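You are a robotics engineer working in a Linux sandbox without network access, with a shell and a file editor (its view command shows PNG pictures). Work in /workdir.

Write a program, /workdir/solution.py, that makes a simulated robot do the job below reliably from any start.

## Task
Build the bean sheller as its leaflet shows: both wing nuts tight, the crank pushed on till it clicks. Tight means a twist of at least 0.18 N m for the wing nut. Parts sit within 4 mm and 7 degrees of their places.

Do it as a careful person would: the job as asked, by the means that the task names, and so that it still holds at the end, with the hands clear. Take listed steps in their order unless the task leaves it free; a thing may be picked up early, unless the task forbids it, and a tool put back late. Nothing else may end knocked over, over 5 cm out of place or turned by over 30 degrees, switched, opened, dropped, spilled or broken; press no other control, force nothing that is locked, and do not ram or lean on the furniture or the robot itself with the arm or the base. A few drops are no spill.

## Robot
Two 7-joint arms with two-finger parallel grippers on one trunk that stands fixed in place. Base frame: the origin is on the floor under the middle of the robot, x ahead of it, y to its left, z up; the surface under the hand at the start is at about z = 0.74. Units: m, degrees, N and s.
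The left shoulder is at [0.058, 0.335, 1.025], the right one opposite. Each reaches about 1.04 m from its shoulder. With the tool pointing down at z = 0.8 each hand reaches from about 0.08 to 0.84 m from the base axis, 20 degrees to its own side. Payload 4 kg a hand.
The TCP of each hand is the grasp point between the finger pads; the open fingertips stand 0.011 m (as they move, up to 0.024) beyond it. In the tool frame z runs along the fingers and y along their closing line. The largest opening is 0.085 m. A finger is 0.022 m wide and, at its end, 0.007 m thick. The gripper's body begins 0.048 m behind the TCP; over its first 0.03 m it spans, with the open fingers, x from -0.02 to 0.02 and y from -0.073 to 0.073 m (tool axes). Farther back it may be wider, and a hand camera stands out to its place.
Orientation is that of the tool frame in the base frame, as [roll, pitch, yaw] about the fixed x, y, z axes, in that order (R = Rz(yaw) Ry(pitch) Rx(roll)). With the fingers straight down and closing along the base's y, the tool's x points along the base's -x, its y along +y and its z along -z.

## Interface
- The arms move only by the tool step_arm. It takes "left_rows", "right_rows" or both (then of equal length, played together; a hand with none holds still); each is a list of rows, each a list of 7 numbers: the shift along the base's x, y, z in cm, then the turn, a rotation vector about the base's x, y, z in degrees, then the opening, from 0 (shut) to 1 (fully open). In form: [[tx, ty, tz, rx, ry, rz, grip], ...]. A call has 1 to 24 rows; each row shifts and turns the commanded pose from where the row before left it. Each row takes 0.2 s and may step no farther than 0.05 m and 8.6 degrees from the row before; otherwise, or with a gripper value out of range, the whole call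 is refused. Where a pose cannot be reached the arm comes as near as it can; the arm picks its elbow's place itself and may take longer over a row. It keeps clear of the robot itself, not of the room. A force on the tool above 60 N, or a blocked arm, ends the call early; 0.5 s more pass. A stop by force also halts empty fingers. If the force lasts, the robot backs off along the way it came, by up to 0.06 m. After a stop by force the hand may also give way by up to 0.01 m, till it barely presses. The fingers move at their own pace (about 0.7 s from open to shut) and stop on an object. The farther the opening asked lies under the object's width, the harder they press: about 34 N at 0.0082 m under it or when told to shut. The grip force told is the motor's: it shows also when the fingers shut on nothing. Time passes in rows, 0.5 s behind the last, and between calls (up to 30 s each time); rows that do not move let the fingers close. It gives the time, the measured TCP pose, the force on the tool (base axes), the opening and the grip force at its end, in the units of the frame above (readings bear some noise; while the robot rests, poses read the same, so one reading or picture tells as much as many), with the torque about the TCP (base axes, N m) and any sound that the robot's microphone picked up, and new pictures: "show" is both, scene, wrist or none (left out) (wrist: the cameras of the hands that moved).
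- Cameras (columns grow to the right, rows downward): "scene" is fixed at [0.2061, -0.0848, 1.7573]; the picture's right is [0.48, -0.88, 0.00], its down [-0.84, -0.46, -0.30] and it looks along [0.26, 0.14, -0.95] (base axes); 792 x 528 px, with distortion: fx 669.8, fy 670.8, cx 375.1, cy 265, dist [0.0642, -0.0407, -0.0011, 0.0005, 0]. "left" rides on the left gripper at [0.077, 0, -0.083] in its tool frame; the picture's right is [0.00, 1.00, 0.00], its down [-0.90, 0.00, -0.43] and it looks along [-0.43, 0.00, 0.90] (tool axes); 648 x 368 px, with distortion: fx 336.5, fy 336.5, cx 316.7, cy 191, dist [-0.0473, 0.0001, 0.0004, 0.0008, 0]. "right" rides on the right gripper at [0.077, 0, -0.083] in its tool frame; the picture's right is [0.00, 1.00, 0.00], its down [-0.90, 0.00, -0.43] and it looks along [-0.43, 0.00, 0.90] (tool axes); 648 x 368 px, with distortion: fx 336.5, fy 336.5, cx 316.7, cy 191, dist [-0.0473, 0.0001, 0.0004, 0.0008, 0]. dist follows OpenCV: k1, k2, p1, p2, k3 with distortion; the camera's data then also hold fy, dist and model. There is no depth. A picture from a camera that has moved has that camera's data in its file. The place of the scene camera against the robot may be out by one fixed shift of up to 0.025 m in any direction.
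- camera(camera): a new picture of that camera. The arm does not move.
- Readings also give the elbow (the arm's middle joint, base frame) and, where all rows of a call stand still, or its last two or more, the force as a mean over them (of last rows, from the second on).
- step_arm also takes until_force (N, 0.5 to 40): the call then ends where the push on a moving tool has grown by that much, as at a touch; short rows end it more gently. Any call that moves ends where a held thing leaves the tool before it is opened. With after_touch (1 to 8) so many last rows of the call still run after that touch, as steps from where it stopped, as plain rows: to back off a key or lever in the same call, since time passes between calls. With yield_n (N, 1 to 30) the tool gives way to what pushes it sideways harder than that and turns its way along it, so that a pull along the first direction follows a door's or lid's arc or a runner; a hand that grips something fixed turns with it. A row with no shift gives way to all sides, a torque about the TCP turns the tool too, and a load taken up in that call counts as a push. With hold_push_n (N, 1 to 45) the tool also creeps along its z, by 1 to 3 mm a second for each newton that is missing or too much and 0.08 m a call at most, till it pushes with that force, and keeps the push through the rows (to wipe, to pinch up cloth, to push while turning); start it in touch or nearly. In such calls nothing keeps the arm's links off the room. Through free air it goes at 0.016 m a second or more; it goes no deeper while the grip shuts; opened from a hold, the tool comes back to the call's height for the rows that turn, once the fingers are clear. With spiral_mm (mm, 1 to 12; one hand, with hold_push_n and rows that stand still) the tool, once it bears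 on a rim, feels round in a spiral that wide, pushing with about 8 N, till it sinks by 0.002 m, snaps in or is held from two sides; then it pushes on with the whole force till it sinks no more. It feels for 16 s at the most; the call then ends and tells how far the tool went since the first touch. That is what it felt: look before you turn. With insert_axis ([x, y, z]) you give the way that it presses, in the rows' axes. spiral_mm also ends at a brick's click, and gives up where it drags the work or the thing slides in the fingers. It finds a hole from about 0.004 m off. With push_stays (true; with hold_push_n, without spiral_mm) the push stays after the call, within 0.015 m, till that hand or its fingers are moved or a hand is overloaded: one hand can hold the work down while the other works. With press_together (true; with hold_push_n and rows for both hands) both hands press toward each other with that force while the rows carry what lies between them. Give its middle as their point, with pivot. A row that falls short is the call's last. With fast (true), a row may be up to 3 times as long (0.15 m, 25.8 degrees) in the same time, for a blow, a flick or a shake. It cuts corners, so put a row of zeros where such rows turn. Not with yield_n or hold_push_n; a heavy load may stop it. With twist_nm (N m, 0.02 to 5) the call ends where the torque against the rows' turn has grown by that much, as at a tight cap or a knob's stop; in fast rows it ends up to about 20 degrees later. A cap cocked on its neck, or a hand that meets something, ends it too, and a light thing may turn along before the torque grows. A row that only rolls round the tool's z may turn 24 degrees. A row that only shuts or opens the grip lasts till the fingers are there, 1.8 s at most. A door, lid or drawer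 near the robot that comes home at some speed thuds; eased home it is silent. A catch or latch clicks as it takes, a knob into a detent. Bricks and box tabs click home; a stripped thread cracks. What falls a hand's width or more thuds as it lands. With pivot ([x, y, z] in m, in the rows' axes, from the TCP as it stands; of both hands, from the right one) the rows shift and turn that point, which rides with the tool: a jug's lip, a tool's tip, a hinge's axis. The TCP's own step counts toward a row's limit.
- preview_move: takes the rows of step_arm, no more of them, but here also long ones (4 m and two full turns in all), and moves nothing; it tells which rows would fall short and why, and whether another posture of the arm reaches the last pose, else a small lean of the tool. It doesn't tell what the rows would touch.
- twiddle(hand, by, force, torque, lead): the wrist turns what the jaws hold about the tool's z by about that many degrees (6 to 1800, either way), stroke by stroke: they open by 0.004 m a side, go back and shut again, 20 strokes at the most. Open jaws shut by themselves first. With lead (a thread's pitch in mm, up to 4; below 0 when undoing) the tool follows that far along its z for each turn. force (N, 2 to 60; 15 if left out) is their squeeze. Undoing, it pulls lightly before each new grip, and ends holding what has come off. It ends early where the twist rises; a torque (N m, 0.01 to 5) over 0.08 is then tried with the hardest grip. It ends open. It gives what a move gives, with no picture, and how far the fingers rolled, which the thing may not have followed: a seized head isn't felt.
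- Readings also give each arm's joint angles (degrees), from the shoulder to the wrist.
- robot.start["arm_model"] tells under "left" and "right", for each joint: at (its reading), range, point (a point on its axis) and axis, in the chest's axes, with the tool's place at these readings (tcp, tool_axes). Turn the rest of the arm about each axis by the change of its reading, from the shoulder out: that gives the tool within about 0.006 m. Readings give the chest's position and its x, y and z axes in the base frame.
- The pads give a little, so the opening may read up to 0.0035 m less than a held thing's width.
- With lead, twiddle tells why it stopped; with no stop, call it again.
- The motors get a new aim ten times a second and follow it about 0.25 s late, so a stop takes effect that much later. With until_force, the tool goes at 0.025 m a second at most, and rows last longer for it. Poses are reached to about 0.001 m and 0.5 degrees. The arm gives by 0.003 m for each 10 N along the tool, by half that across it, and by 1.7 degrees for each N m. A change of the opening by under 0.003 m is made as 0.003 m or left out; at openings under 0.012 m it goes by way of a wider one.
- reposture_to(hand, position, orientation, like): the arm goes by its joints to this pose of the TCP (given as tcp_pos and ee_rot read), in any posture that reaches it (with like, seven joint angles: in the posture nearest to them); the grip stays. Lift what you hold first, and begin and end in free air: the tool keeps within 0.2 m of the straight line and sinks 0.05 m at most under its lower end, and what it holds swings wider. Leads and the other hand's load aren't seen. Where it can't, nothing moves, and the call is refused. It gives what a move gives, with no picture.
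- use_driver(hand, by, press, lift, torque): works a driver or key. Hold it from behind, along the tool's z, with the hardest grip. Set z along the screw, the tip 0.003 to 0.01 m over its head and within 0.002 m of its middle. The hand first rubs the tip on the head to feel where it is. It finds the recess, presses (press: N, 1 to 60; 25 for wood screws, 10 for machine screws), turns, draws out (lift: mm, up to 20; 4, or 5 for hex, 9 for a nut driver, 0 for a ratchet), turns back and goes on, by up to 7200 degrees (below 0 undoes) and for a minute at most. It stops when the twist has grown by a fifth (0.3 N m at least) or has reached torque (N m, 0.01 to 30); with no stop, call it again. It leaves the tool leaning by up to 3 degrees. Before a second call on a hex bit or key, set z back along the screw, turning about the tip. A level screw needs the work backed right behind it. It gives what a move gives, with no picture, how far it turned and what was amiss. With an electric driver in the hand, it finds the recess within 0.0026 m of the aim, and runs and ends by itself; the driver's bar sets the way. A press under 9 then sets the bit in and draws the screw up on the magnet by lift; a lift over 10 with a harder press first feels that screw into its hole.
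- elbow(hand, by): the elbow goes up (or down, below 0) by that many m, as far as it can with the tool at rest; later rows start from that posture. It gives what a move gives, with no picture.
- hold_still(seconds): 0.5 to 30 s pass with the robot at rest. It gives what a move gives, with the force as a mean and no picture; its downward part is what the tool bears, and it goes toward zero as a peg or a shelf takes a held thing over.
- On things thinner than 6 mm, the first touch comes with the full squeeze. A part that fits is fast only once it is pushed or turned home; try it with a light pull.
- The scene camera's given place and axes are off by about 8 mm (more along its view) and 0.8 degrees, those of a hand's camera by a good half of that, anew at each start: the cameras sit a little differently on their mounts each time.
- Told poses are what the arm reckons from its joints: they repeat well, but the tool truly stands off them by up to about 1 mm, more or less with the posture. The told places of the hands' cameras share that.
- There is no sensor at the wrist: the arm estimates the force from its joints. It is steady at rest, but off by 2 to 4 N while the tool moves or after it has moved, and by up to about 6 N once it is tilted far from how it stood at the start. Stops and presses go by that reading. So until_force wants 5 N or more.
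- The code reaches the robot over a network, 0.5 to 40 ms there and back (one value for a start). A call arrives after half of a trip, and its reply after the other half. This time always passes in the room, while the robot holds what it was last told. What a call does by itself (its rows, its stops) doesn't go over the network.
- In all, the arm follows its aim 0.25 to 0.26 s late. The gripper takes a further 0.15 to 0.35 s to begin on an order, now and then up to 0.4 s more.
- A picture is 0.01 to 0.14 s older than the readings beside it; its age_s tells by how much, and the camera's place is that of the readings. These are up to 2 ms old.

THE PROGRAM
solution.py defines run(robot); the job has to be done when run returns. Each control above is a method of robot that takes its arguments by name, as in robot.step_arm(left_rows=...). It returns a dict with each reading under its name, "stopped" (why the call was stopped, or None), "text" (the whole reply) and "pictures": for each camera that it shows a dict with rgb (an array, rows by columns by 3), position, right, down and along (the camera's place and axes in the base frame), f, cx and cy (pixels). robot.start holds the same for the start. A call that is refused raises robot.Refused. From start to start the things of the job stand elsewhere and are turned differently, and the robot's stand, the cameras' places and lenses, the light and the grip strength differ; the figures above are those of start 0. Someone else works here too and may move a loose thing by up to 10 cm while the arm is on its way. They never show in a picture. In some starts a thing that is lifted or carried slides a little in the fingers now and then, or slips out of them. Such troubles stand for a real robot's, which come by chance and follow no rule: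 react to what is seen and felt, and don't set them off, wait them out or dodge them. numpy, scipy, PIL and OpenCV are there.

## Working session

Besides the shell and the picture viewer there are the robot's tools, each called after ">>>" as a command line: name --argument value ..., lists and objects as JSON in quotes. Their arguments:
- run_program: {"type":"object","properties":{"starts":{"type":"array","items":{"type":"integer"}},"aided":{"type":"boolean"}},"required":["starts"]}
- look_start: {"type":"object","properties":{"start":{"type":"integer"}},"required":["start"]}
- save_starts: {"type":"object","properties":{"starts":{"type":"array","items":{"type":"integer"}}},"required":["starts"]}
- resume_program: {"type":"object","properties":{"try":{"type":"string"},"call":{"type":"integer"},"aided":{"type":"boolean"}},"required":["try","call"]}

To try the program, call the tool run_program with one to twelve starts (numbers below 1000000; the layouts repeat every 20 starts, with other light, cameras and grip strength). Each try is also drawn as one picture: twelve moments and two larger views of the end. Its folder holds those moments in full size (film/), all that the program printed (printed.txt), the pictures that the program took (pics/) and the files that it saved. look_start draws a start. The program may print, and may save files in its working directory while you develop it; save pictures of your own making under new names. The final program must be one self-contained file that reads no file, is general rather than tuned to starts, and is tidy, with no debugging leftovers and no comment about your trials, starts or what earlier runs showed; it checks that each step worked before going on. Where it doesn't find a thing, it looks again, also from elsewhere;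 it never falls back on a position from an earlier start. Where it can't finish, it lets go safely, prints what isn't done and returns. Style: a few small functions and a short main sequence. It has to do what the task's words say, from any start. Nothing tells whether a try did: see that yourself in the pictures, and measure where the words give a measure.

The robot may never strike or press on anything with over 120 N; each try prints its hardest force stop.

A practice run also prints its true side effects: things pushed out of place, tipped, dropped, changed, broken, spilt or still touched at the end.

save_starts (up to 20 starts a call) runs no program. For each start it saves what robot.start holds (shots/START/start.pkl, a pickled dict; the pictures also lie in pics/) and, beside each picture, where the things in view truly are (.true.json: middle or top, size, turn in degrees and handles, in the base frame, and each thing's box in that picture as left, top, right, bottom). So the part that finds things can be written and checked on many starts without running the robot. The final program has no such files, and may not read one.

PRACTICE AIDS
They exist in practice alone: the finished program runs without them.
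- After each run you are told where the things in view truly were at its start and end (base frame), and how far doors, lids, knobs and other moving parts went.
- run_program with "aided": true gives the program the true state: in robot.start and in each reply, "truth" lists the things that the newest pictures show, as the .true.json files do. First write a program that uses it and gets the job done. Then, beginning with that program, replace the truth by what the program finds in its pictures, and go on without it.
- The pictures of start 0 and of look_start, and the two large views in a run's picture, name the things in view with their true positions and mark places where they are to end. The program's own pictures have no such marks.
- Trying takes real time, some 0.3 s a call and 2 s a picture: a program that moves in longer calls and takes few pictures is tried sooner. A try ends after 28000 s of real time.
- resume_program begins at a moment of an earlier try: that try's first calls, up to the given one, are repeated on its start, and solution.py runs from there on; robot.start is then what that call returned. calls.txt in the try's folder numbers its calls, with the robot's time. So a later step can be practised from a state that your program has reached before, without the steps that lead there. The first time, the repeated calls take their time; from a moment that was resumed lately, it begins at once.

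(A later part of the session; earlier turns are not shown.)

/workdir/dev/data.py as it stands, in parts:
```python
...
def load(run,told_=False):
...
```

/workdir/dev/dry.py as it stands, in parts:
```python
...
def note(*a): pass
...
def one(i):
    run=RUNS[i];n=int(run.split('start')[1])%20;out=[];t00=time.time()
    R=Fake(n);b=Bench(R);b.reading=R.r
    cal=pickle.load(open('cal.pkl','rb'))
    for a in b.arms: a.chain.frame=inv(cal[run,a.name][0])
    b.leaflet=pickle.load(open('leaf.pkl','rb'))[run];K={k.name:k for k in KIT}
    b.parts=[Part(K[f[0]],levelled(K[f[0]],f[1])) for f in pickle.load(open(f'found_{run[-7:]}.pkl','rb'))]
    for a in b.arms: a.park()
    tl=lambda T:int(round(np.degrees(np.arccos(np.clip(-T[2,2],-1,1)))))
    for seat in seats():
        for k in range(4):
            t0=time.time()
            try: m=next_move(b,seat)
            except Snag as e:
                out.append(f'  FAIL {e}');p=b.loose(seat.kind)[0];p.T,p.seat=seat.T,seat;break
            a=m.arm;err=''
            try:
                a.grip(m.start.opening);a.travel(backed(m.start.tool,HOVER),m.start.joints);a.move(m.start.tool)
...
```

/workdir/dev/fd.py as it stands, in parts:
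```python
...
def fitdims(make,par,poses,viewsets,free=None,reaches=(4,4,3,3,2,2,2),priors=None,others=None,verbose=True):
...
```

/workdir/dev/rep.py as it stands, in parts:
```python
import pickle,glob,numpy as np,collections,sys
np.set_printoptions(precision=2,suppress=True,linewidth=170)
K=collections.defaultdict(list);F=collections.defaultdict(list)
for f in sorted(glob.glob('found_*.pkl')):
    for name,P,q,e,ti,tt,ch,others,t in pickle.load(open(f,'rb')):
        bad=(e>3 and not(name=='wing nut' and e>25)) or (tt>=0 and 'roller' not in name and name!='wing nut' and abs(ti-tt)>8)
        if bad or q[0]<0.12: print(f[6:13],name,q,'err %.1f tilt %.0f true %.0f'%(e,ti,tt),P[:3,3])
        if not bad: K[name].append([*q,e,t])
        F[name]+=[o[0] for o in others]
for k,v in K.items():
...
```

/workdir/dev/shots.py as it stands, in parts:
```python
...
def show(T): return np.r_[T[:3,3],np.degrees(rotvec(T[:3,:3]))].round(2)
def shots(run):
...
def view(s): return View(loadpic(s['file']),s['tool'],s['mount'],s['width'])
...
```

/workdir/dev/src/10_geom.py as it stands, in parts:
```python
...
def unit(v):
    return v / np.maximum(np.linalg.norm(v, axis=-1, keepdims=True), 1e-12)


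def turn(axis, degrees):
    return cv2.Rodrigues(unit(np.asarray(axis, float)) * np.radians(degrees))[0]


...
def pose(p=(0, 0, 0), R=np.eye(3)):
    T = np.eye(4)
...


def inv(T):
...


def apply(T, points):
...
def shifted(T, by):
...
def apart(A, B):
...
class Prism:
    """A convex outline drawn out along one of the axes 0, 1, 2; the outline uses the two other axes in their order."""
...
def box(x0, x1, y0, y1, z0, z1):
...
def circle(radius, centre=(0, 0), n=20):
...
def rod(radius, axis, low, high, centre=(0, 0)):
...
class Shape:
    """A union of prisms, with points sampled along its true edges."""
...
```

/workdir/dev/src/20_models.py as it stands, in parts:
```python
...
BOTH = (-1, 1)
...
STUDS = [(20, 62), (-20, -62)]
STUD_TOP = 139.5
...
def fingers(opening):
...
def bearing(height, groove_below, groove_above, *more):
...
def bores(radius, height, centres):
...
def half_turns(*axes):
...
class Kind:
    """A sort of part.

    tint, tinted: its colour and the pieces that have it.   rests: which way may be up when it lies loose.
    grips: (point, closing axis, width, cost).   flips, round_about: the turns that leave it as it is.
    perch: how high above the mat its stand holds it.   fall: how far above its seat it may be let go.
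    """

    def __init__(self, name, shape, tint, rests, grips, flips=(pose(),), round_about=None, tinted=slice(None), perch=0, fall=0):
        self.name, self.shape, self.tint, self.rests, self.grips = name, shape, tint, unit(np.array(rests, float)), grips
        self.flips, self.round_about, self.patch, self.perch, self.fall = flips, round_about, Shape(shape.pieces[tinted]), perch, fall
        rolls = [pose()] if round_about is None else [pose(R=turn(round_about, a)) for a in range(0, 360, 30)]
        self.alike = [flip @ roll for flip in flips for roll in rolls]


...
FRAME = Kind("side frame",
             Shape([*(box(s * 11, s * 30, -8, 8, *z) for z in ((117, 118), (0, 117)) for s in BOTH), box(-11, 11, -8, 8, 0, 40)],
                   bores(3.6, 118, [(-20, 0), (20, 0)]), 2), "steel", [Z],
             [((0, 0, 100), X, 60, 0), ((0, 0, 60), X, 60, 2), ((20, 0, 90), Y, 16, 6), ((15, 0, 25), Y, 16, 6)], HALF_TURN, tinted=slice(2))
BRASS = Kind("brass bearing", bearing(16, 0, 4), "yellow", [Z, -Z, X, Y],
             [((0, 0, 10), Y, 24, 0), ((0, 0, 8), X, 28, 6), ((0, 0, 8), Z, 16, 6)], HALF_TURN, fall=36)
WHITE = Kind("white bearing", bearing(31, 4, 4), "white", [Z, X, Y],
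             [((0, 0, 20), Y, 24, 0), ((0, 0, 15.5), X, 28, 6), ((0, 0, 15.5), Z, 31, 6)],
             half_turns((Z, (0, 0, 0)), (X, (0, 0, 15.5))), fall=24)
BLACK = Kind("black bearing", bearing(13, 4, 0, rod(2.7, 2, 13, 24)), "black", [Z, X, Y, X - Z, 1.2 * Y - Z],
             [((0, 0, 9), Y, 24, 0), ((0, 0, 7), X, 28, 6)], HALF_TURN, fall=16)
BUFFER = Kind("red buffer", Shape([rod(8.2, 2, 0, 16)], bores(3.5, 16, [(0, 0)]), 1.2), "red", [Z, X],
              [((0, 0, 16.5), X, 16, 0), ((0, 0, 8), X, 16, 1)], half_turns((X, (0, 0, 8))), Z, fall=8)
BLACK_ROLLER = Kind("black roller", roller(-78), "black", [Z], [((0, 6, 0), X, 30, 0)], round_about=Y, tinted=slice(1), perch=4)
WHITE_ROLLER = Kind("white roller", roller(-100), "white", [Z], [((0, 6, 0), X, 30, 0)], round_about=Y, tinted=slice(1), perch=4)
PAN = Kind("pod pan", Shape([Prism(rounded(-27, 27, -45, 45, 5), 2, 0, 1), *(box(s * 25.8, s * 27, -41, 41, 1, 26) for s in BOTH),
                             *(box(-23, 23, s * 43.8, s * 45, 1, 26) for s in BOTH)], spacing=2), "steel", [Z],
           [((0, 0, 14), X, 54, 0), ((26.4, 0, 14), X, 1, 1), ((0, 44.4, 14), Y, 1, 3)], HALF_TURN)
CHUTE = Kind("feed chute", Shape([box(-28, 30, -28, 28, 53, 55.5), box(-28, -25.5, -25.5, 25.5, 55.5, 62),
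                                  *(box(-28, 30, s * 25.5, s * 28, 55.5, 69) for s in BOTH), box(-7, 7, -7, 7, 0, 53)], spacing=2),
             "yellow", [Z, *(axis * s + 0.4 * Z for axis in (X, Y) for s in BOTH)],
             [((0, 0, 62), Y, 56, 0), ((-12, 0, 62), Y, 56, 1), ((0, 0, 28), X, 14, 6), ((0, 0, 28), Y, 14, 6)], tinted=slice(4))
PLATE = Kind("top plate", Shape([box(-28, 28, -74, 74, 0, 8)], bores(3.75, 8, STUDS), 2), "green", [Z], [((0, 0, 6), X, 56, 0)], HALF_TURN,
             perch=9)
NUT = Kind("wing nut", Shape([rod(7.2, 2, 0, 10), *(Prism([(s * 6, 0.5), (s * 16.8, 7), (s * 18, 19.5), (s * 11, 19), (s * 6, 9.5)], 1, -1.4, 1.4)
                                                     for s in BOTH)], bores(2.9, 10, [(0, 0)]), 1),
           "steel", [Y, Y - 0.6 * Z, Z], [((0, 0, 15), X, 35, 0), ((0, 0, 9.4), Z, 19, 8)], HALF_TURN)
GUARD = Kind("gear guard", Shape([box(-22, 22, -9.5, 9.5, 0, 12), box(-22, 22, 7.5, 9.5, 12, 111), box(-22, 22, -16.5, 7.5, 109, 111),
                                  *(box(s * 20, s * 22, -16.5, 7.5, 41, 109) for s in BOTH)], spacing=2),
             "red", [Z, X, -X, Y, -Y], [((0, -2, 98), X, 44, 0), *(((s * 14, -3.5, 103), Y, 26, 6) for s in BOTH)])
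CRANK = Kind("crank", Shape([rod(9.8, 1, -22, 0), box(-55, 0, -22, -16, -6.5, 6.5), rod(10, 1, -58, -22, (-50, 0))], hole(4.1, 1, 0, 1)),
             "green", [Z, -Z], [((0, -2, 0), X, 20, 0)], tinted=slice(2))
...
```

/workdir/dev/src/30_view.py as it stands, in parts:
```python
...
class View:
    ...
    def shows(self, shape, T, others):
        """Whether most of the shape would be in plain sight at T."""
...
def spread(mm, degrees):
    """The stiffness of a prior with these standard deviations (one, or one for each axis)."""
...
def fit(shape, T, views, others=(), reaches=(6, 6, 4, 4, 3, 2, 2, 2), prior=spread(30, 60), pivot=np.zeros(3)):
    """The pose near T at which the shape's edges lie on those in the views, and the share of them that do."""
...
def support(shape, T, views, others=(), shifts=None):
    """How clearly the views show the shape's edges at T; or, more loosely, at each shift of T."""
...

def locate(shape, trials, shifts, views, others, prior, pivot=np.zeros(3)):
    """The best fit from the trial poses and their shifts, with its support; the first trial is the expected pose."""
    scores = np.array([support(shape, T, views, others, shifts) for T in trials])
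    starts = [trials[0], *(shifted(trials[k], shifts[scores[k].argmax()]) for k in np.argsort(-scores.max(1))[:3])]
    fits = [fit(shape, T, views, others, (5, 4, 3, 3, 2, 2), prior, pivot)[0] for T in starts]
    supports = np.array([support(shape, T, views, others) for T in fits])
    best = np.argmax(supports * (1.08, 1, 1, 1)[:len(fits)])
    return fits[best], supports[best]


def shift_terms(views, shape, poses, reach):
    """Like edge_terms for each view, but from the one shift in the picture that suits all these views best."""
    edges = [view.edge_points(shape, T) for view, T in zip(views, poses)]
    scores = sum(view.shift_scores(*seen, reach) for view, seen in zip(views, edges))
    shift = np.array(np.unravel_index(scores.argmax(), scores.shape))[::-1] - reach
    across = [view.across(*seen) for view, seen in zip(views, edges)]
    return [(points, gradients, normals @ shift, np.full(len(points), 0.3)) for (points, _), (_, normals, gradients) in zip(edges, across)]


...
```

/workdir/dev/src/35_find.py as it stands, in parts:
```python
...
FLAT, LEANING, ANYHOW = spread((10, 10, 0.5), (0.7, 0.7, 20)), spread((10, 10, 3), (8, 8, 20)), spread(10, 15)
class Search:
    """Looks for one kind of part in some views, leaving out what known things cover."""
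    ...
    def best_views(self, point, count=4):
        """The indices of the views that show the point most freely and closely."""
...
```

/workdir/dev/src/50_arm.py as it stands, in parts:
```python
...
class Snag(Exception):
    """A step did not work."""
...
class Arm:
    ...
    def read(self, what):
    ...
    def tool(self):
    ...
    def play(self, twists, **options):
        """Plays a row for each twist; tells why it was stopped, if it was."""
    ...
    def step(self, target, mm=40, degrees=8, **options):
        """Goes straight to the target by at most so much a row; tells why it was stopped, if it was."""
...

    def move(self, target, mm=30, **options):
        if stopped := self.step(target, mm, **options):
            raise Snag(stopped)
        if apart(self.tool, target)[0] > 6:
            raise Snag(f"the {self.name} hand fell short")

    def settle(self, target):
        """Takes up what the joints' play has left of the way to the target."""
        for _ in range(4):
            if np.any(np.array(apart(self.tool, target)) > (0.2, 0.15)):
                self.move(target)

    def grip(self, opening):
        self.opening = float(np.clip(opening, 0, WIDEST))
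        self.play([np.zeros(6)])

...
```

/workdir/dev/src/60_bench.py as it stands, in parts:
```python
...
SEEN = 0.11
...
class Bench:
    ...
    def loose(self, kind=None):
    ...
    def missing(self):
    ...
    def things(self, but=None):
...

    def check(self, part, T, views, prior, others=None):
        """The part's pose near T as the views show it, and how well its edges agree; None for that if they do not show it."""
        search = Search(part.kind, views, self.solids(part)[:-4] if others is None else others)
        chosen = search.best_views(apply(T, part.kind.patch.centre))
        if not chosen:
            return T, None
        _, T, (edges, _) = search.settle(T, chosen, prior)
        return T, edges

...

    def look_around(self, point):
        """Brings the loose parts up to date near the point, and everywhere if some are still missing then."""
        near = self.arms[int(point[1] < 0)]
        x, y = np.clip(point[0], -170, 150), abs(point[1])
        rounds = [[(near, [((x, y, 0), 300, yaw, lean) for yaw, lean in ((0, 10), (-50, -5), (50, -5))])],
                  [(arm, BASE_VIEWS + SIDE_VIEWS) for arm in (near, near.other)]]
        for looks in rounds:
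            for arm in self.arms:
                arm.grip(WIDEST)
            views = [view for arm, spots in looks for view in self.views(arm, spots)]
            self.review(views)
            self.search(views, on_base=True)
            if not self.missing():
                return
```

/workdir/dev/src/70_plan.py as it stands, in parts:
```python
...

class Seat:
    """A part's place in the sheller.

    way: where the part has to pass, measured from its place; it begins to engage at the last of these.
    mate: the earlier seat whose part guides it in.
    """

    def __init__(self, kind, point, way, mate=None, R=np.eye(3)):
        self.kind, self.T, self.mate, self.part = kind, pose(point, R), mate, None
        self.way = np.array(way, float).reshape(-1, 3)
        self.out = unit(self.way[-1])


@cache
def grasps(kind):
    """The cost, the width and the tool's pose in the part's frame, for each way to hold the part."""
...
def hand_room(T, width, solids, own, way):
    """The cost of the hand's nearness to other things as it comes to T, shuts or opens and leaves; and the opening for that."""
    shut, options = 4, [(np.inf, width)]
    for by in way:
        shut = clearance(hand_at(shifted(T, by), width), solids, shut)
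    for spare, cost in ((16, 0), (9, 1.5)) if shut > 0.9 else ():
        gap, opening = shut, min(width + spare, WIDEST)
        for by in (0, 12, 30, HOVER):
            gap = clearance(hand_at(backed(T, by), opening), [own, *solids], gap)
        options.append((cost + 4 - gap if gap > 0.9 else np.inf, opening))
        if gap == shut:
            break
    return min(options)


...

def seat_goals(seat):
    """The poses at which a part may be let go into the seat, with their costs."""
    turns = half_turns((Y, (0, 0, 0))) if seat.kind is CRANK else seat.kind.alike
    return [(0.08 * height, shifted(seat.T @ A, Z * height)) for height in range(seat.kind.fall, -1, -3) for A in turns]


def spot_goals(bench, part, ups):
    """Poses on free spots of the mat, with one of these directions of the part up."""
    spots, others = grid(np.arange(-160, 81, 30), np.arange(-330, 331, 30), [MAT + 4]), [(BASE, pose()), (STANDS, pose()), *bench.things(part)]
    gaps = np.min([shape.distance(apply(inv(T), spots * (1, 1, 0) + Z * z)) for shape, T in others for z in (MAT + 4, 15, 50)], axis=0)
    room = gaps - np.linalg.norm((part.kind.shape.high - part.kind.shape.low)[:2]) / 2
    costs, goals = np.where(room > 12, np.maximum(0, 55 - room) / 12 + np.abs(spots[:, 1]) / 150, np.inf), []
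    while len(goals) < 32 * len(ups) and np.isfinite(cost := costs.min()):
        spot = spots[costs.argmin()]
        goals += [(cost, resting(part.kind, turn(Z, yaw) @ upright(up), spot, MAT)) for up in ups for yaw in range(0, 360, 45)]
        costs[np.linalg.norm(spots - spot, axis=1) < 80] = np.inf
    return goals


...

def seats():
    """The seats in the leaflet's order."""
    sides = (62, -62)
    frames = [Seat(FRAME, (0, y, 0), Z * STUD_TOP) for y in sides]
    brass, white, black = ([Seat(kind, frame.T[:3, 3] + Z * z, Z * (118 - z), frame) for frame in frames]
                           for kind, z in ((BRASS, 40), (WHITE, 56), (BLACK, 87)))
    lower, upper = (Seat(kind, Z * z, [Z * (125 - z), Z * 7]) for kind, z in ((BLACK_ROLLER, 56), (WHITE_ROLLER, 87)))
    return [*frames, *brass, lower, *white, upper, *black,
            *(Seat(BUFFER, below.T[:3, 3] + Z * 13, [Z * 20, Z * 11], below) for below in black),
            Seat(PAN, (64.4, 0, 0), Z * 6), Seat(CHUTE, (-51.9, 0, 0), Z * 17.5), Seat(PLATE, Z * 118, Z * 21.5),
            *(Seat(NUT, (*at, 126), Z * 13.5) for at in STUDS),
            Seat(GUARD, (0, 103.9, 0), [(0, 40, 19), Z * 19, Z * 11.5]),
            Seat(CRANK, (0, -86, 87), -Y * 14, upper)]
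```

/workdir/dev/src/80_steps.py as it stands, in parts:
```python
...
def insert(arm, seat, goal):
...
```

View /workdir/pics/a.png

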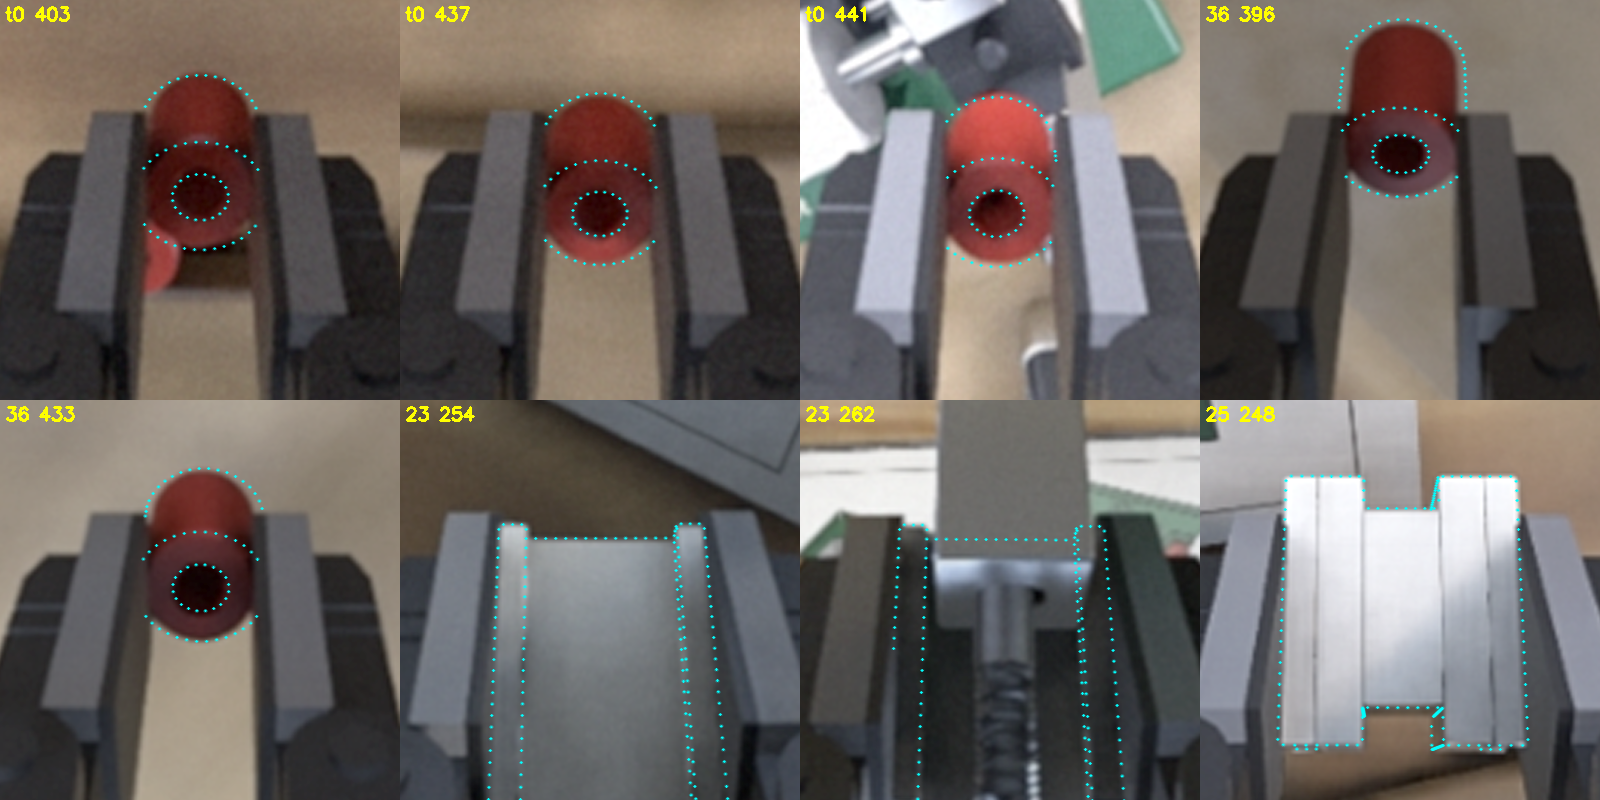

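```bash
cd /workdir/dev; python3 shots.py 011_start23 245 254 262 264; grep -h -A12 '"red buffer"' ../shots/0/pics/*scene*.true.json | tr -d ' \n' | head -c 500; echo; sed -n '252,264p' ../runs/011_start23/texts.txt | cut -c1-260
```

```text
{"time_s":0.0,"things":[{"name":"sideframe","centre":[0.573,0.23,0.811],"size":[0.016,0.06,0.118],"yaw":-90.0,"tilt":0,"foot_top_z":[0.752,0.87],"box":[289,117,324,187]},{"name":"brassbearing","centre":[0.556,-0.162,0.76],"size":[0.024,0.028,0.016],"yaw":-20.0,"tilt":0,"foot_top_z":[0.752,0.768],"box":[513,276,539,301]},{"name":"whitebearing","centre":[0.56,-0.098,0.767],"size":[0.024,0.028,0.031],"yaw":118.0,"tilt":0,"foot_top_z":[0.752,0.783],"box":[480,254,500,278]},{"name":"blackbearing","ce
252 step_arm {} None |  []
253 step_arm {} None |  []
254 camera {'camera': 'right'} None | taken []
255 step_arm {} None |  []
258 reposture_to {'hand': 'right', 'position': [0.6946062649859741, -0.2250009556801639, 0.8391519654657935], 'like': [-11.366770062212982, 46.352100994853195, -11.142421764017502, 107.8868189037212, 58.31265630247894, -26.167540633053456, 15.589280422085146],
259 reposture_to {'hand': 'right', 'position': [0.6657776022983283, -0.17429087961946862, 0.8734612981339175], 'like': [-5.033540124425967, 38.20420198970639, -18.684843528035003, 107.3736378074424, 55.425312604957874, -3.835081266106908, 46.57856084417029], '
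260 reposture_to {'hand': 'right', 'position': [0.5393735928848817, -0.12168290787491859, 0.9741031496112091], 'like': [7.632919751148067, 21.90840397941279, -33.769687056070005, 106.34727561488482, 49.650625209915745, 40.829837467786184, 108.55712168834059], 
261 step_arm {} None |  []
262 camera {'camera': 'right'} None | taken []
263 step_arm {'until_force': 8} stopped in row 5 (right hand): the force on the tool changed by as much as was asked; the commanded pose now lies on the row's line, as far along as the tool got |  []
264 camera {'camera': 'right'} None | taken []
```

View /workdir/pics/a.png

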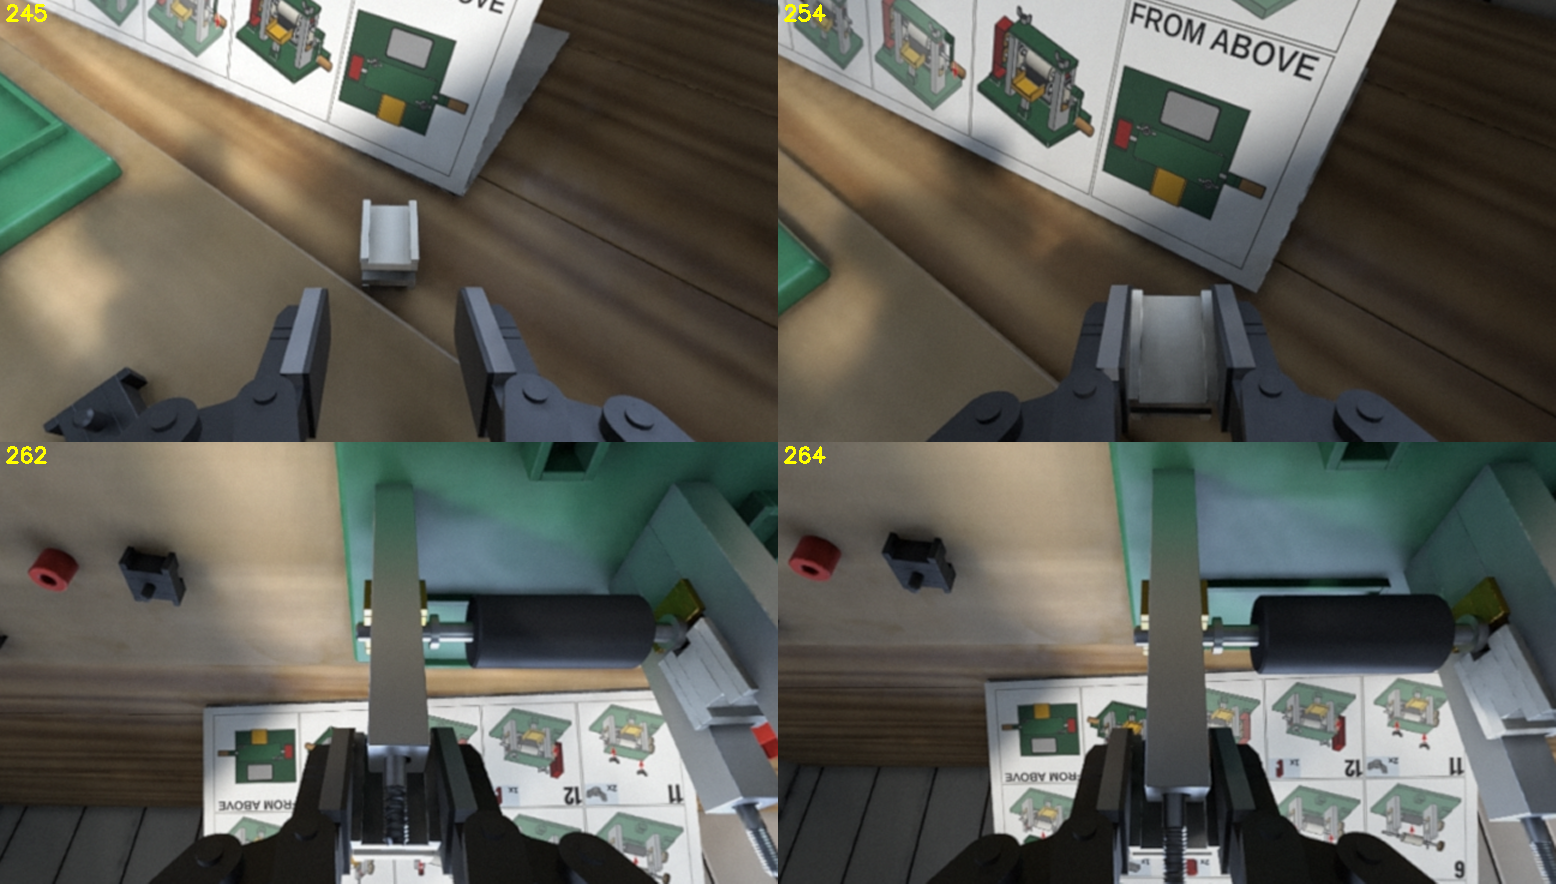

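```bash
cd /workdir/dev; python3 - <<'EOF'
import json,glob,collections
S=collections.defaultdict(collections.Counter)
for f in glob.glob('/workdir/shots/*/pics/*.true.json'):
    for t in json.load(open(f))['things']: S[t['name']][tuple(round(x*1000,1) for x in t['size'])]+=1
for k,v in S.items(): print(k,v.most_common(2))
EOF
python3 v1.py 011_start0:520:-52,0,40,50:m 011_start36:519:-52,0,40,50:m 011_start0:485:64,0,10,60:m 011_start36:482:64,0,10,60 011_start0:511:-52,0,40,60:m 011_start36:469:64,0,35,50:m 011_start36:469:64,0,35,50 011_start0:483:64,0,10,60
```

```text
side frame [((16.0, 60.0, 118.0), 120)]
brass bearing [((24.0, 28.0, 16.0), 120)]
white bearing [((24.0, 28.0, 31.0), 120)]
black bearing [((24.0, 28.0, 24.0), 120)]
red buffer [((17.0, 16.0, 16.0), 120)]
black roller [((30.0, 30.0, 180.0), 60)]
white roller [((30.0, 30.0, 202.0), 60)]
feed chute [((56.0, 59.0, 69.0), 57)]
gear guard [((26.0, 44.0, 111.0), 60)]
top plate [((148.0, 56.0, 8.0), 60)]
pod pan [((90.0, 54.0, 26.0), 60)]
wing nut [((36.0, 15.0, 20.0), 3)]
```

View /workdir/pics/a.png

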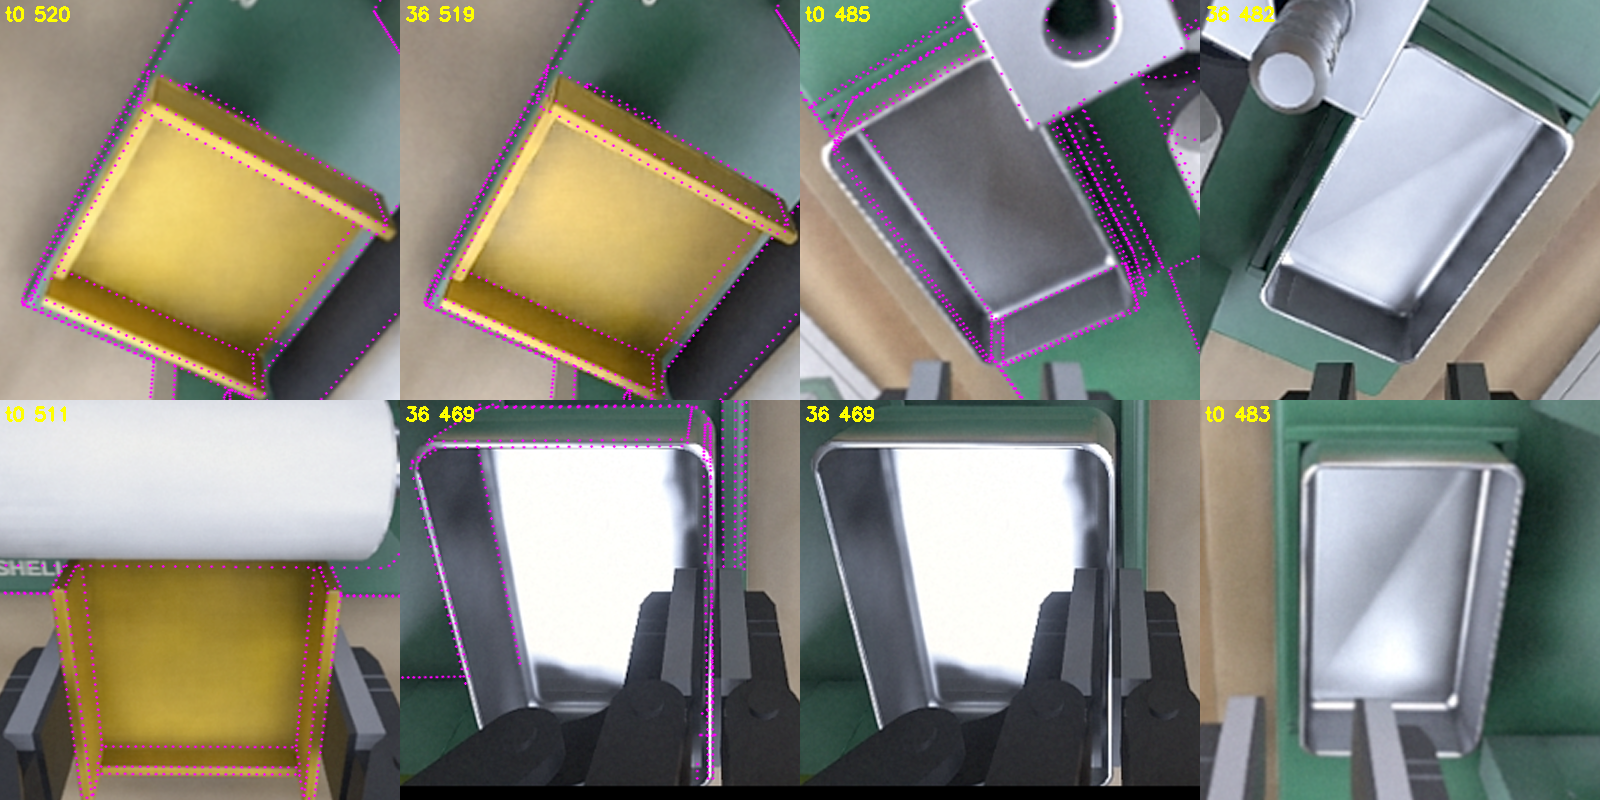

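```bash
cd /workdir/dev; export OMP_NUM_THREADS=1; cat > d6.py <<'EOF'
from shots import *
import fd
def make(rx,ry,h,bx,by):
    rim=np.insert(circle(1)*(bx,by),2,h,axis=1);rim0=rim*(1,1,0)
    marks=[(a,b,s*Z,s*Z,False) for r,s in ((rim,1),(rim0,-1)) for a,b in zip(r,np.roll(r,-1,0))]
    return Shape([Prism(circle(1)*(rx,ry),2,0,h)],marks,1.2)
vs=[];ps=[]
for run,n in [('011_start0',403),('011_start0',437),('011_start36',396),('011_start36',433)]:
    s=shots(run)[n];v=view(s);v.tool=pose();v.fingers=fingers(40);vs.append([v]);ps.append(s['hold']);print(show(s['hold']),s['width'])
par,P=fd.fitdims(make,dict(rx=7.3,ry=8,h=16,bx=3,by=3.3),ps,vs,priors=[spread((1,.5,.5),1)]*4,reaches=(6,5,4,4,3,3,2,2))
for a,b in zip(ps,P): print(show(b@inv(a))[:3],(b-a)[:3,3])
# loose ones
vs=[];ps=[]
for run,n in [('011_start0',396),('011_start0',430),('011_start36',389),('011_start36',426)]:
    S=shots(run);s=S[max(k for k in S if k<=n)];v=view(s);T=min((T for k,T in s['parts'] if k=='red buffer'),key=lambda T:np.linalg.norm(T[:3,3]-s['tool'][:3,3]));vs.append([v]);ps.append(T);print(s['n'],s['load'])
par,P=fd.fitdims(lambda r,h,b:make(r,r,h,b,b),dict(r=8.2,h=16,b=3.5),ps,vs,priors=[spread((3,3,.5),1)]*4,reaches=(6,5,4,4,3,3,2,2))
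EOF
python3 d6.py
```

```text
[  -0.66    0.     35.48 -127.28  127.28   -0.  ] 14.1
[  -4.61    0.     37.29 -127.28  127.28   -0.  ] 14.4
[   8.72    0.     36.68  119.27 -119.27  -15.7 ] 14.4
[   0.51    0.     35.85 -127.28  127.28   -0.  ] 14.0
share 0.64 {'rx': 6.82, 'ry': 7.81, 'h': 15.87, 'bx': 3.01, 'by': 3.92}
[ 0.08  0.08 -0.  ] [0.33 0.04 0.  ]
[-0.15 -0.18 -0.07] [-0.1   0.01 -0.06]
[-0.27 -0.18  0.02] [-0.35  0.08  0.04]
[-0.42 -0.17 -0.01] [-0.15 -0.26 -0.02]
394 None
428 None
387 None
424 None
share 0.77 {'r': 8.44, 'h': 14.29, 'b': 3.35}
```

```bash
cd /workdir/dev; cat > ed.py <<'EOF'
import glob
def sub(f,a,b,n=1):
    f=glob.glob(f'/workdir/dev/src/{f}*')[0] if f[0].isdigit() else f
    t=open(f).read();assert a in t,(f,a);open(f,'w').write(t.replace(a,b,n))
def cut(f,a,b,new):
    'replace from a up to (not including) b'
    f=glob.glob(f'/workdir/dev/src/{f}*')[0] if f[0].isdigit() else f
    t=open(f).read();i=t.index(a);j=t.index(b,i+1) if b else len(t);open(f,'w').write(t[:i]+new+t[j:])
EOF
python3 - <<'EOF'
from ed import *
sub('20','''    perch: how high above the mat its stand holds it.   fall: how far above its seat it may be let go.
''','''    perch: how high above the mat its stand holds it.   fall: how far above its seat it may be let go.
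    squashed: its shape between the fingers, if it is soft.
''')
sub('20','''tinted=slice(None), perch=0, fall=0):
''','''tinted=slice(None), perch=0, fall=0,
                 squashed=None):
        self.held = squashed or shape
''')
cut('20','BRASS = Kind','BLACK_ROLLER =','''BRASS = Kind("brass bearing", bearing(16, 0, 4), "yellow", [Z, -Z, X, Y],
             [((0, 0, 10), Y, 24, 0), ((0, 0, 8), X, 28, 6), ((0, 0, 8), Z, 16, 6), ((0, 0, 16), Y, 24, 9), ((0, 0, 16), X, 28, 10)],
             HALF_TURN, fall=36)
WHITE = Kind("white bearing", bearing(31, 4, 4), "white", [Z, X, Y],
             [((0, 0, 27), Y, 24, 0), ((0, 0, 18), Y, 24, 1), ((0, 0, 15.5), X, 28, 6), ((0, 0, 15.5), Z, 31, 6)],
             half_turns((Z, (0, 0, 0)), (X, (0, 0, 15.5))), fall=24)
BLACK = Kind("black bearing", bearing(13, 4, 0, rod(2.7, 2, 13, 24)), "black", [Z, X, Y, X - Z, 1.2 * Y - Z],
             [((0, 0, 11), Y, 24, 0), ((0, 0, 7), X, 28, 6), *(((0, 0, 24), turn(Z, a) @ X, 5.4, 9) for a in range(0, 180, 45))],
             HALF_TURN, fall=15)
BUFFER = Kind("red buffer", Shape([rod(8.2, 2, 0, 16)], bores(3.5, 16, [(0, 0)]), 1.2), "red", [Z, X],
              [((0, 0, 16), X, 16, 0), ((0, 0, 8), X, 16, 1)], half_turns((X, (0, 0, 8))), Z, fall=6,
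              squashed=Shape([Prism(circle(1) * (6.9, 7.9), 2, 0, 16)], bores(3.4, 16, [(0, 0)]), 1.2))
''')
sub('20','[((0, 0, 14), X, 54, 0), ((26.4, 0, 14), X, 1, 1), ((0, 44.4, 14), Y, 1, 3)]','[((0, 0, 14), X, 54, 0), ((25.5, 0, 14), X, 3, 1), ((0, 43.5, 14), Y, 3, 3)]')
cut('20','CHUTE = Kind','PLATE = Kind','''CHUTE = Kind("feed chute", Shape([box(-25, 33.5, -28, 28, 53, 55.5), box(-25, -22.5, -25.5, 25.5, 55.5, 62),
                                  *(box(-25, 33.5, s * 25.5, s * 28, 55.5, 69) for s in BOTH), box(-7, 7, -7, 7, 0, 53)], spacing=2),
             "yellow", [Z, *(axis * s + 0.4 * Z for axis in (X, Y) for s in BOTH)],
             [((0, 0, 62), Y, 56, 0), ((-10, 0, 62), Y, 56, 1), ((0, 0, 28), X, 14, 6), ((0, 0, 28), Y, 14, 6)], tinted=slice(4))
''')
cut('30','def locate(','def shift_terms','''def locate(shape, trials, shifts, views, others, prior, pivot=np.zeros(3), doubt=0.012):
    """The best fit from the trial poses and their shifts, with its support.

    The first trial is the expected pose; each mm from it counts against a fit by doubt.
    """
    scores = np.array([support(shape, T, views, others, shifts) for T in trials]) - doubt / 3 * np.linalg.norm(shifts, axis=1)
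    starts = [trials[0], *(shifted(trials[k], shifts[scores[k].argmax()]) for k in np.argsort(-scores.max(1))[:3])]
    fits = [fit(shape, T, views, others, (5, 4, 3, 3, 2, 2), prior, pivot)[0] for T in starts]
    supports = np.array([support(shape, T, views, others) for T in fits])
    best = np.argmax(supports - [doubt * np.linalg.norm(apply(T - trials[0], shape.corners), axis=1).mean() for T in fits])
    return fits[best], supports[best]


''')
cut('50','    def move(self','    def settle','''    def move(self, target, mm=30, **options):
        for _ in range(3):
            if stopped := self.step(target, mm, **options):
                raise Snag(stopped)
            if apart(self.tool, target)[0] < 4:
                return
        raise Snag(f"the {self.name} hand fell short")

    def relax(self):
        """Gives way to whatever presses on the tool."""
        for _ in range(3):
            if np.linalg.norm(self.force) > 7:
                self.play([np.r_[self.force * 0.15, 0, 0, 0], np.zeros(6)])

''')
cut('60','    def check(self','    def look_around','''    def check(self, part, T, views, prior):
        """The part's pose near T as the views show it, and how well its edges agree."""
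        search = Search(part.kind, views, self.things(part))
        if not (chosen := search.best_views(apply(T, part.kind.patch.centre))):
            return T, 0
        _, T, (edges, _) = search.settle(T, chosen, prior)
        return T, edges

    def review(self, views):
        """Forgets the loose parts that the views no longer show in their places, and looks for all that are missing."""
        for part in self.loose():
            showing = [view for view in views if view.shows(part.kind.shape, part.T, self.things(part))]
            if showing and self.check(part, part.T, showing, FLAT)[1] < SEEN:
                note("gone", part.kind.name)  # dev
                self.parts.remove(part)
        self.search(views)

''')
cut('70','class Seat:','@cache','''class Seat:
    """A part's place in the sheller.

    way: where the part has to pass, measured from its place; it begins to engage at the last of these.
    mate: the earlier seat whose part guides it in.   turns: the ways round that it may go in.
    nudges: the sideways shifts that it is eased through on its way home, so that it catches on nothing.
    """

    def __init__(self, kind, point, way, mate=None, turns=None, nudges=()):
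        self.kind, self.T, self.mate, self.part = kind, pose(point), mate, None
        self.way, self.turns, self.nudges = np.array(way, float).reshape(-1, 3), turns or kind.alike, nudges
        self.out = unit(self.way[-1])


''')
cut('70','def seat_goals','def spot_goals','''def seat_goals(seat):
    """The poses at which a part may be let go into the seat, with their costs."""
    return [(0.15 * height, shifted(seat.T @ A, Z * height)) for height in range(seat.kind.fall, -1, -3) for A in seat.turns]


''')
cut('70','def seats():',None,'''def seats():
    """The seats in the leaflet's order."""
    frames = [Seat(FRAME, (0, y, 0), Z * STUD_TOP) for y in (62, -62)]
    brass, white, black = ([Seat(kind, frame.T[:3, 3] + Z * z, Z * (118 - z), frame, nudges=np.outer((2.2, 1), unit(frame.T[:3, 3])))
                            for frame in frames] for kind, z in ((BRASS, 40), (WHITE, 56), (BLACK, 87)))
    lower, upper = (Seat(kind, Z * z, [Z * (125 - z), Z * 7], nudges=np.outer((2.5, -2.5, 0), Y))
                    for kind, z in ((BLACK_ROLLER, 56), (WHITE_ROLLER, 87)))
    across = [pose(R=turn(Z, 90 * s)) @ flip for s in BOTH for flip in BUFFER.flips]
    return [*frames, *brass, lower, *white, upper, *black,
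            *(Seat(BUFFER, below.T[:3, 3] + Z * 13, [Z * 20, Z * 11], below, across) for below in black),
            Seat(PAN, (64.4, 0, 0), Z * 6, nudges=np.outer((2.5, -2.5, 0), Y)), Seat(CHUTE, (-51.9, 0, 0), Z * 17.5),
            Seat(PLATE, Z * 118, Z * 21.5), *(Seat(NUT, (*at, 126), Z * 13.5) for at in STUDS),
            Seat(GUARD, (0, 103.9, 0), [(0, 40, 19), Z * 19, Z * 11.5]),
            Seat(CRANK, (0, -86, 87), -Y * 14, upper, half_turns((Y, (0, 0, 0))))]
''')
sub('70','((16, 0), (9, 1.5))','((16, 0), (9, 1.5), (5, 3.5))')
EOF
sed -i 's/    for seat in seats():/    for seat in seats():\n        if ONLY and seat.kind.name not in ONLY:\n            p=b.loose(seat.kind)[0];p.T,p.seat=seat.T,seat;continue/; s/^RUNS=/ONLY=[x for x in os.environ.get("ONLY","").split(",") if x]\nRUNS=/' dry.py; export OMP_NUM_THREADS=1; python3 f2.py $(seq 0 19); python3 rep.py | grep -i "chute\|err"; time python3 dry.py 0 3
```

```text
start24 brass bearing [0.12 0.9 ] err 3.5 tilt 15 true 22 [ 136.79 -334.85  -16.7 ]
start32 gear guard [ 0.12 -0.03] err 2.0 tilt 89 true 88 [177.47 238.82 -15.82]
feed chute     20 min q [0.27 0.25] med [0.33 0.89 0.74] t 4.0 others [0.03 0.02 0.01 0.01]
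_start6 sim 509 cpu 97
  side frame    l cost  1.4 (0.4 0.4) w 60 open 76 76 lean 0 0 tip [ 0. -0. 91.] fall 0 0.7s 
  side frame    l cost  1.7 (0.1 0.9) w 60 open 76 76 lean 0 0 tip [ 0. -0. 91.] fall 0 0.5s 
  brass bearing r cost  8.8 (0.6 4.7) w 24 open 40 40 lean 0 0 tip [5. 0. 6.] fall 3 6.7s 
  brass bearing r cost  6.9 (0.6 4.3) w 24 open 40 40 lean 1 0 tip [-0. -0.  4.] fall 27 2.3s 
  black roller  l cost  0.8 (0.4 0.4) w 30 open 46 46 lean 0 0 tip [ -0.   6. -14.] fall 0 0.6s 
  white bearing l cost  3.0 (0.9 2.1) w 24 open 40 40 lean 15 15 tip [-4. -0. 13.] fall 0 3.3s 
  white bearing r cost  3.0 (1.6 1.4) w 24 open 40 40 lean 1 0 tip [ 0. -0. 13.] fall 6 1.2s 
  white roller  l cost  0.8 (0.4 0.4) w 30 open 46 46 lean 0 0 tip [  0.   6. -14.] fall 0 0.8s 
  black bearing r cost  6.8 (1.2 3.7) w 24 open 40 40 lean 15 15 tip [-1.  0.  6.] fall 9 2.7s 
  black bearing r cost  6.4 (1.6 2.8) w 24 open 40 40 lean 15 15 tip [-1. -0.  6.] fall 6 1.0s 
  red buffer    r cost  8.0 (0.8 3.7) w 16 open 32 32 lean 15 15 tip [-0.  5. 13.] fall 6 44.3s 
  red buffer    r cost  6.4 (0.4 3.9) w 16 open 32 32 lean 0 0 tip [-0. -0. 10.] fall 6 13.7s 
  pod pan       l cost  5.6 (0.6 2.0) w 3 open 19 19 lean 1 0 tip [26. -0.  8.] fall 0 3.8s 
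  feed chute    l cost  2.5 (0.8 1.7) w 56 open 72 72 lean 16 15 tip [ 4.  0. 48.] fall 0 0.8s 
  top plate     l cost  1.7 (0.5 0.6) w 56 open 72 72 lean 0 0 tip [-0. -0. -3.] fall 0 0.7s 
  wing nut      r cost 12.5 (4.9 4.1) w 35 open 51 51 lean 45 45 tip [-0.  0.  9.] spot [-160.    0.] 4.4s 
  wing nut      l cost  1.8 (0.4 0.6) w 35 open 51 51 lean 0 0 tip [-0. -0.  6.] fall 0 1.2s 
  wing nut      r cost 14.6 (7.1 4.0) w 35 open 51 51 lean 45 45 tip [-0.  0.  9.] spot [-160.    0.] 4.0s 
  wing nut      r cost  1.7 (0.5 0.5) w 35 open 51 51 lean 0 0 tip [-0. -0.  6.] fall 0 0.6s 
  gear guard    l cost  6.3 (1.4 1.5) w 44 open 60 60 lean 15 15 tip [ 0.  3. 95.] fall 0 0.9s 
  crank         r cost 12.5 (4.0 4.5) w 20 open 36 36 lean 15 15 tip [-0. -1. -3.] fall 0 2.3s 
start22 sim 621 cpu 89
  side frame    l cost  2.0 (0.5 0.8) w 60 open 76 76 lean 0 0 tip [-0. -0. 91.] fall 0 0.9s 
  side frame    l cost  1.1 (0.3 0.1) w 60 open 76 76 lean 0 0 tip [-0. -0. 91.] fall 0 0.7s 
  brass bearing l cost  6.9 (0.6 4.3) w 24 open 40 40 lean 1 0 tip [0. 0. 4.] fall 27 7.2s 
  brass bearing l cost  6.9 (0.7 4.2) w 24 open 40 40 lean 1 0 tip [ 0. -0.  4.] fall 27 3.5s 
  black roller  l cost  0.7 (0.5 0.2) w 30 open 46 46 lean 0 0 tip [ -0.   6. -14.] fall 0 0.7s 
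  white bearing l cost  2.9 (0.8 2.1) w 24 open 40 40 lean 15 15 tip [-4. -0. 13.] fall 0 3.1s 
  white bearing r cost  1.8 (0.6 0.5) w 24 open 40 40 lean 1 0 tip [ 0. -0. 18.] fall 0 1.0s 
  white roller  l cost  0.8 (0.4 0.4) w 30 open 46 46 lean 1 0 tip [  0.   6. -14.] fall 0 0.6s 
  black bearing l cost  6.8 (1.4 3.4) w 24 open 40 40 lean 15 15 tip [-1. -0.  6.] fall 9 5.5s 
  black bearing r cost  4.9 (0.8 2.1) w 24 open 40 40 lean 0 0 tip [0. 0. 6.] fall 6 1.7s 
  red buffer    r cost  7.8 (0.7 3.6) w 16 open 32 32 lean 15 15 tip [ 0.  5. 13.] fall 6 30.4s 
  red buffer    r cost  6.3 (0.4 3.9) w 16 open 32 32 lean 0 0 tip [-0. -0. 10.] fall 6 11.0s 
  pod pan       l cost  5.0 (0.5 1.5) w 3 open 19 19 lean 1 0 tip [26. -0.  8.] fall 0 3.5s 
  feed chute    l cost  0.7 (0.2 0.4) w 56 open 72 72 lean 0 0 tip [ 0.  0. 48.] fall 0 0.7s 
  top plate     l cost  2.2 (1.2 0.2) w 56 open 72 72 lean 0 0 tip [ 0. -0. -3.] fall 0 0.7s 
  wing nut      r cost 12.4 (4.8 4.2) w 35 open 51 51 lean 45 45 tip [-0.  0.  9.] spot [-160.    0.] 2.4s 
  wing nut      l cost  1.8 (0.6 0.6) w 35 open 51 51 lean 0 0 tip [-0. -0.  6.] fall 0 0.8s 
  wing nut      r cost  5.1 (0.7 0.5) w 35 open 51 51 lean 0 0 tip [ 0. -3. 15.] spot [-160.   10.] 3.7s 
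  wing nut      l cost 12.8 (5.4 3.9) w 35 open 51 51 lean 45 45 tip [0. 0. 9.] spot [-160.    0.] 2.7s 
  wing nut      r cost  1.7 (0.6 0.4) w 35 open 51 51 lean 0 0 tip [ 0. -0.  6.] fall 0 1.0s 
  gear guard    l cost  9.4 (2.5 0.9) w 26 open 42 42 lean 15 15 tip [ -0.  -3. 107.] spot [-164.  -55.] 1.1s 
  gear guard    l cost 12.9 (3.9 2.9) w 26 open 42 42 lean 45 45 tip [-4. -4. 93.] spot [-162.    2.] 1.8s 
  gear guard    l cost  1.4 (0.6 0.7) w 44 open 60 60 lean 0 0 tip [ 0. -2. 84.] fall 0 0.9s 
  crank         l cost 12.5 (3.9 4.5) w 20 open 36 36 lean 15 15 tip [-0. -1. -3.] fall 0 2.7s 
real	1m37.667s
user	3m4.722s
sys	0m0.366s
```

```bash
cd /workdir/dev; export OMP_NUM_THREADS=1; ONLY="red buffer,brass bearing" python3 -c "
import cProfile,pstats,dry
cProfile.run('print(dry.one(0))','/tmp/p');pstats.Stats('/tmp/p').sort_stats('cumtime').print_stats(18)" | cut -c1-150 | grep -v "^$"
```

```text
_start6 sim 118 cpu 80
  brass bearing r cost  8.8 (0.6 4.7) w 24 open 40 40 lean 0 0 tip [5. 0. 6.] fall 3 8.3s 
  brass bearing r cost  6.9 (0.6 4.3) w 24 open 40 40 lean 1 0 tip [-0. -0.  4.] fall 27 3.1s 
  red buffer    r cost  7.9 (0.8 3.6) w 16 open 32 32 lean 15 15 tip [-0.  5. 13.] fall 6 50.2s 
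  red buffer    r cost  6.4 (0.4 3.9) w 16 open 32 32 lean 0 0 tip [-0. -0. 10.] fall 6 17.3s 
Fri Jan  1 08:08:35 2027    /tmp/p
         51097092 function calls (51094320 primitive calls) in 79.590 seconds
   Ordered by: cumulative time
   List reduced from 341 to 18 due to restriction <18>
   ncalls  tottime  percall  cumtime  percall filename:lineno(function)
        1    0.000    0.000   79.591   79.591 {built-in method builtins.exec}
        1    0.000    0.000   79.591   79.591 <string>:1(<module>)
        1    0.001    0.001   79.590   79.590 /workdir/dev/dry.py:27(one)
        4    0.009    0.002   76.727   19.182 /workdir/dev/src/70_plan.py:110(next_move)
        4    0.360    0.090   76.718   19.179 /workdir/dev/src/70_plan.py:70(best_move)
     2328    0.131    0.000   74.869    0.032 /workdir/dev/src/70_plan.py:55(best_site)
    20146    1.262    0.000   40.260    0.002 /workdir/dev/src/50_arm.py:125(reach)
    31405   10.481    0.000   35.781    0.001 /workdir/dev/src/10_geom.py:176(clearance)
     7861    0.087    0.000   34.257    0.004 /workdir/dev/src/70_plan.py:40(hand_room)
    33645    3.422    0.000   25.528    0.001 /workdir/dev/src/50_arm.py:117(link_room)
  2394243   11.859    0.000   11.859    0.000 {method 'reduce' of 'numpy.ufunc' objects}
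    42234    2.783    0.000   11.613    0.000 /workdir/dev/src/40_kin.py:55(postures)
  1699996    5.520    0.000   10.461    0.000 /workdir/dev/src/10_geom.py:34(inv)
   138958    2.841    0.000    8.434    0.000 /workdir/dev/src/10_geom.py:170(nearest)
   160260    2.478    0.000    7.474    0.000 /workdir/dev/src/10_geom.py:130(distance)
  2304801    2.560    0.000    6.923    0.000 /workdir/dev/src/10_geom.py:28(pose)
  1809206    6.530    0.000    6.831    0.000 /workdir/dev/src/10_geom.py:38(apply)
```

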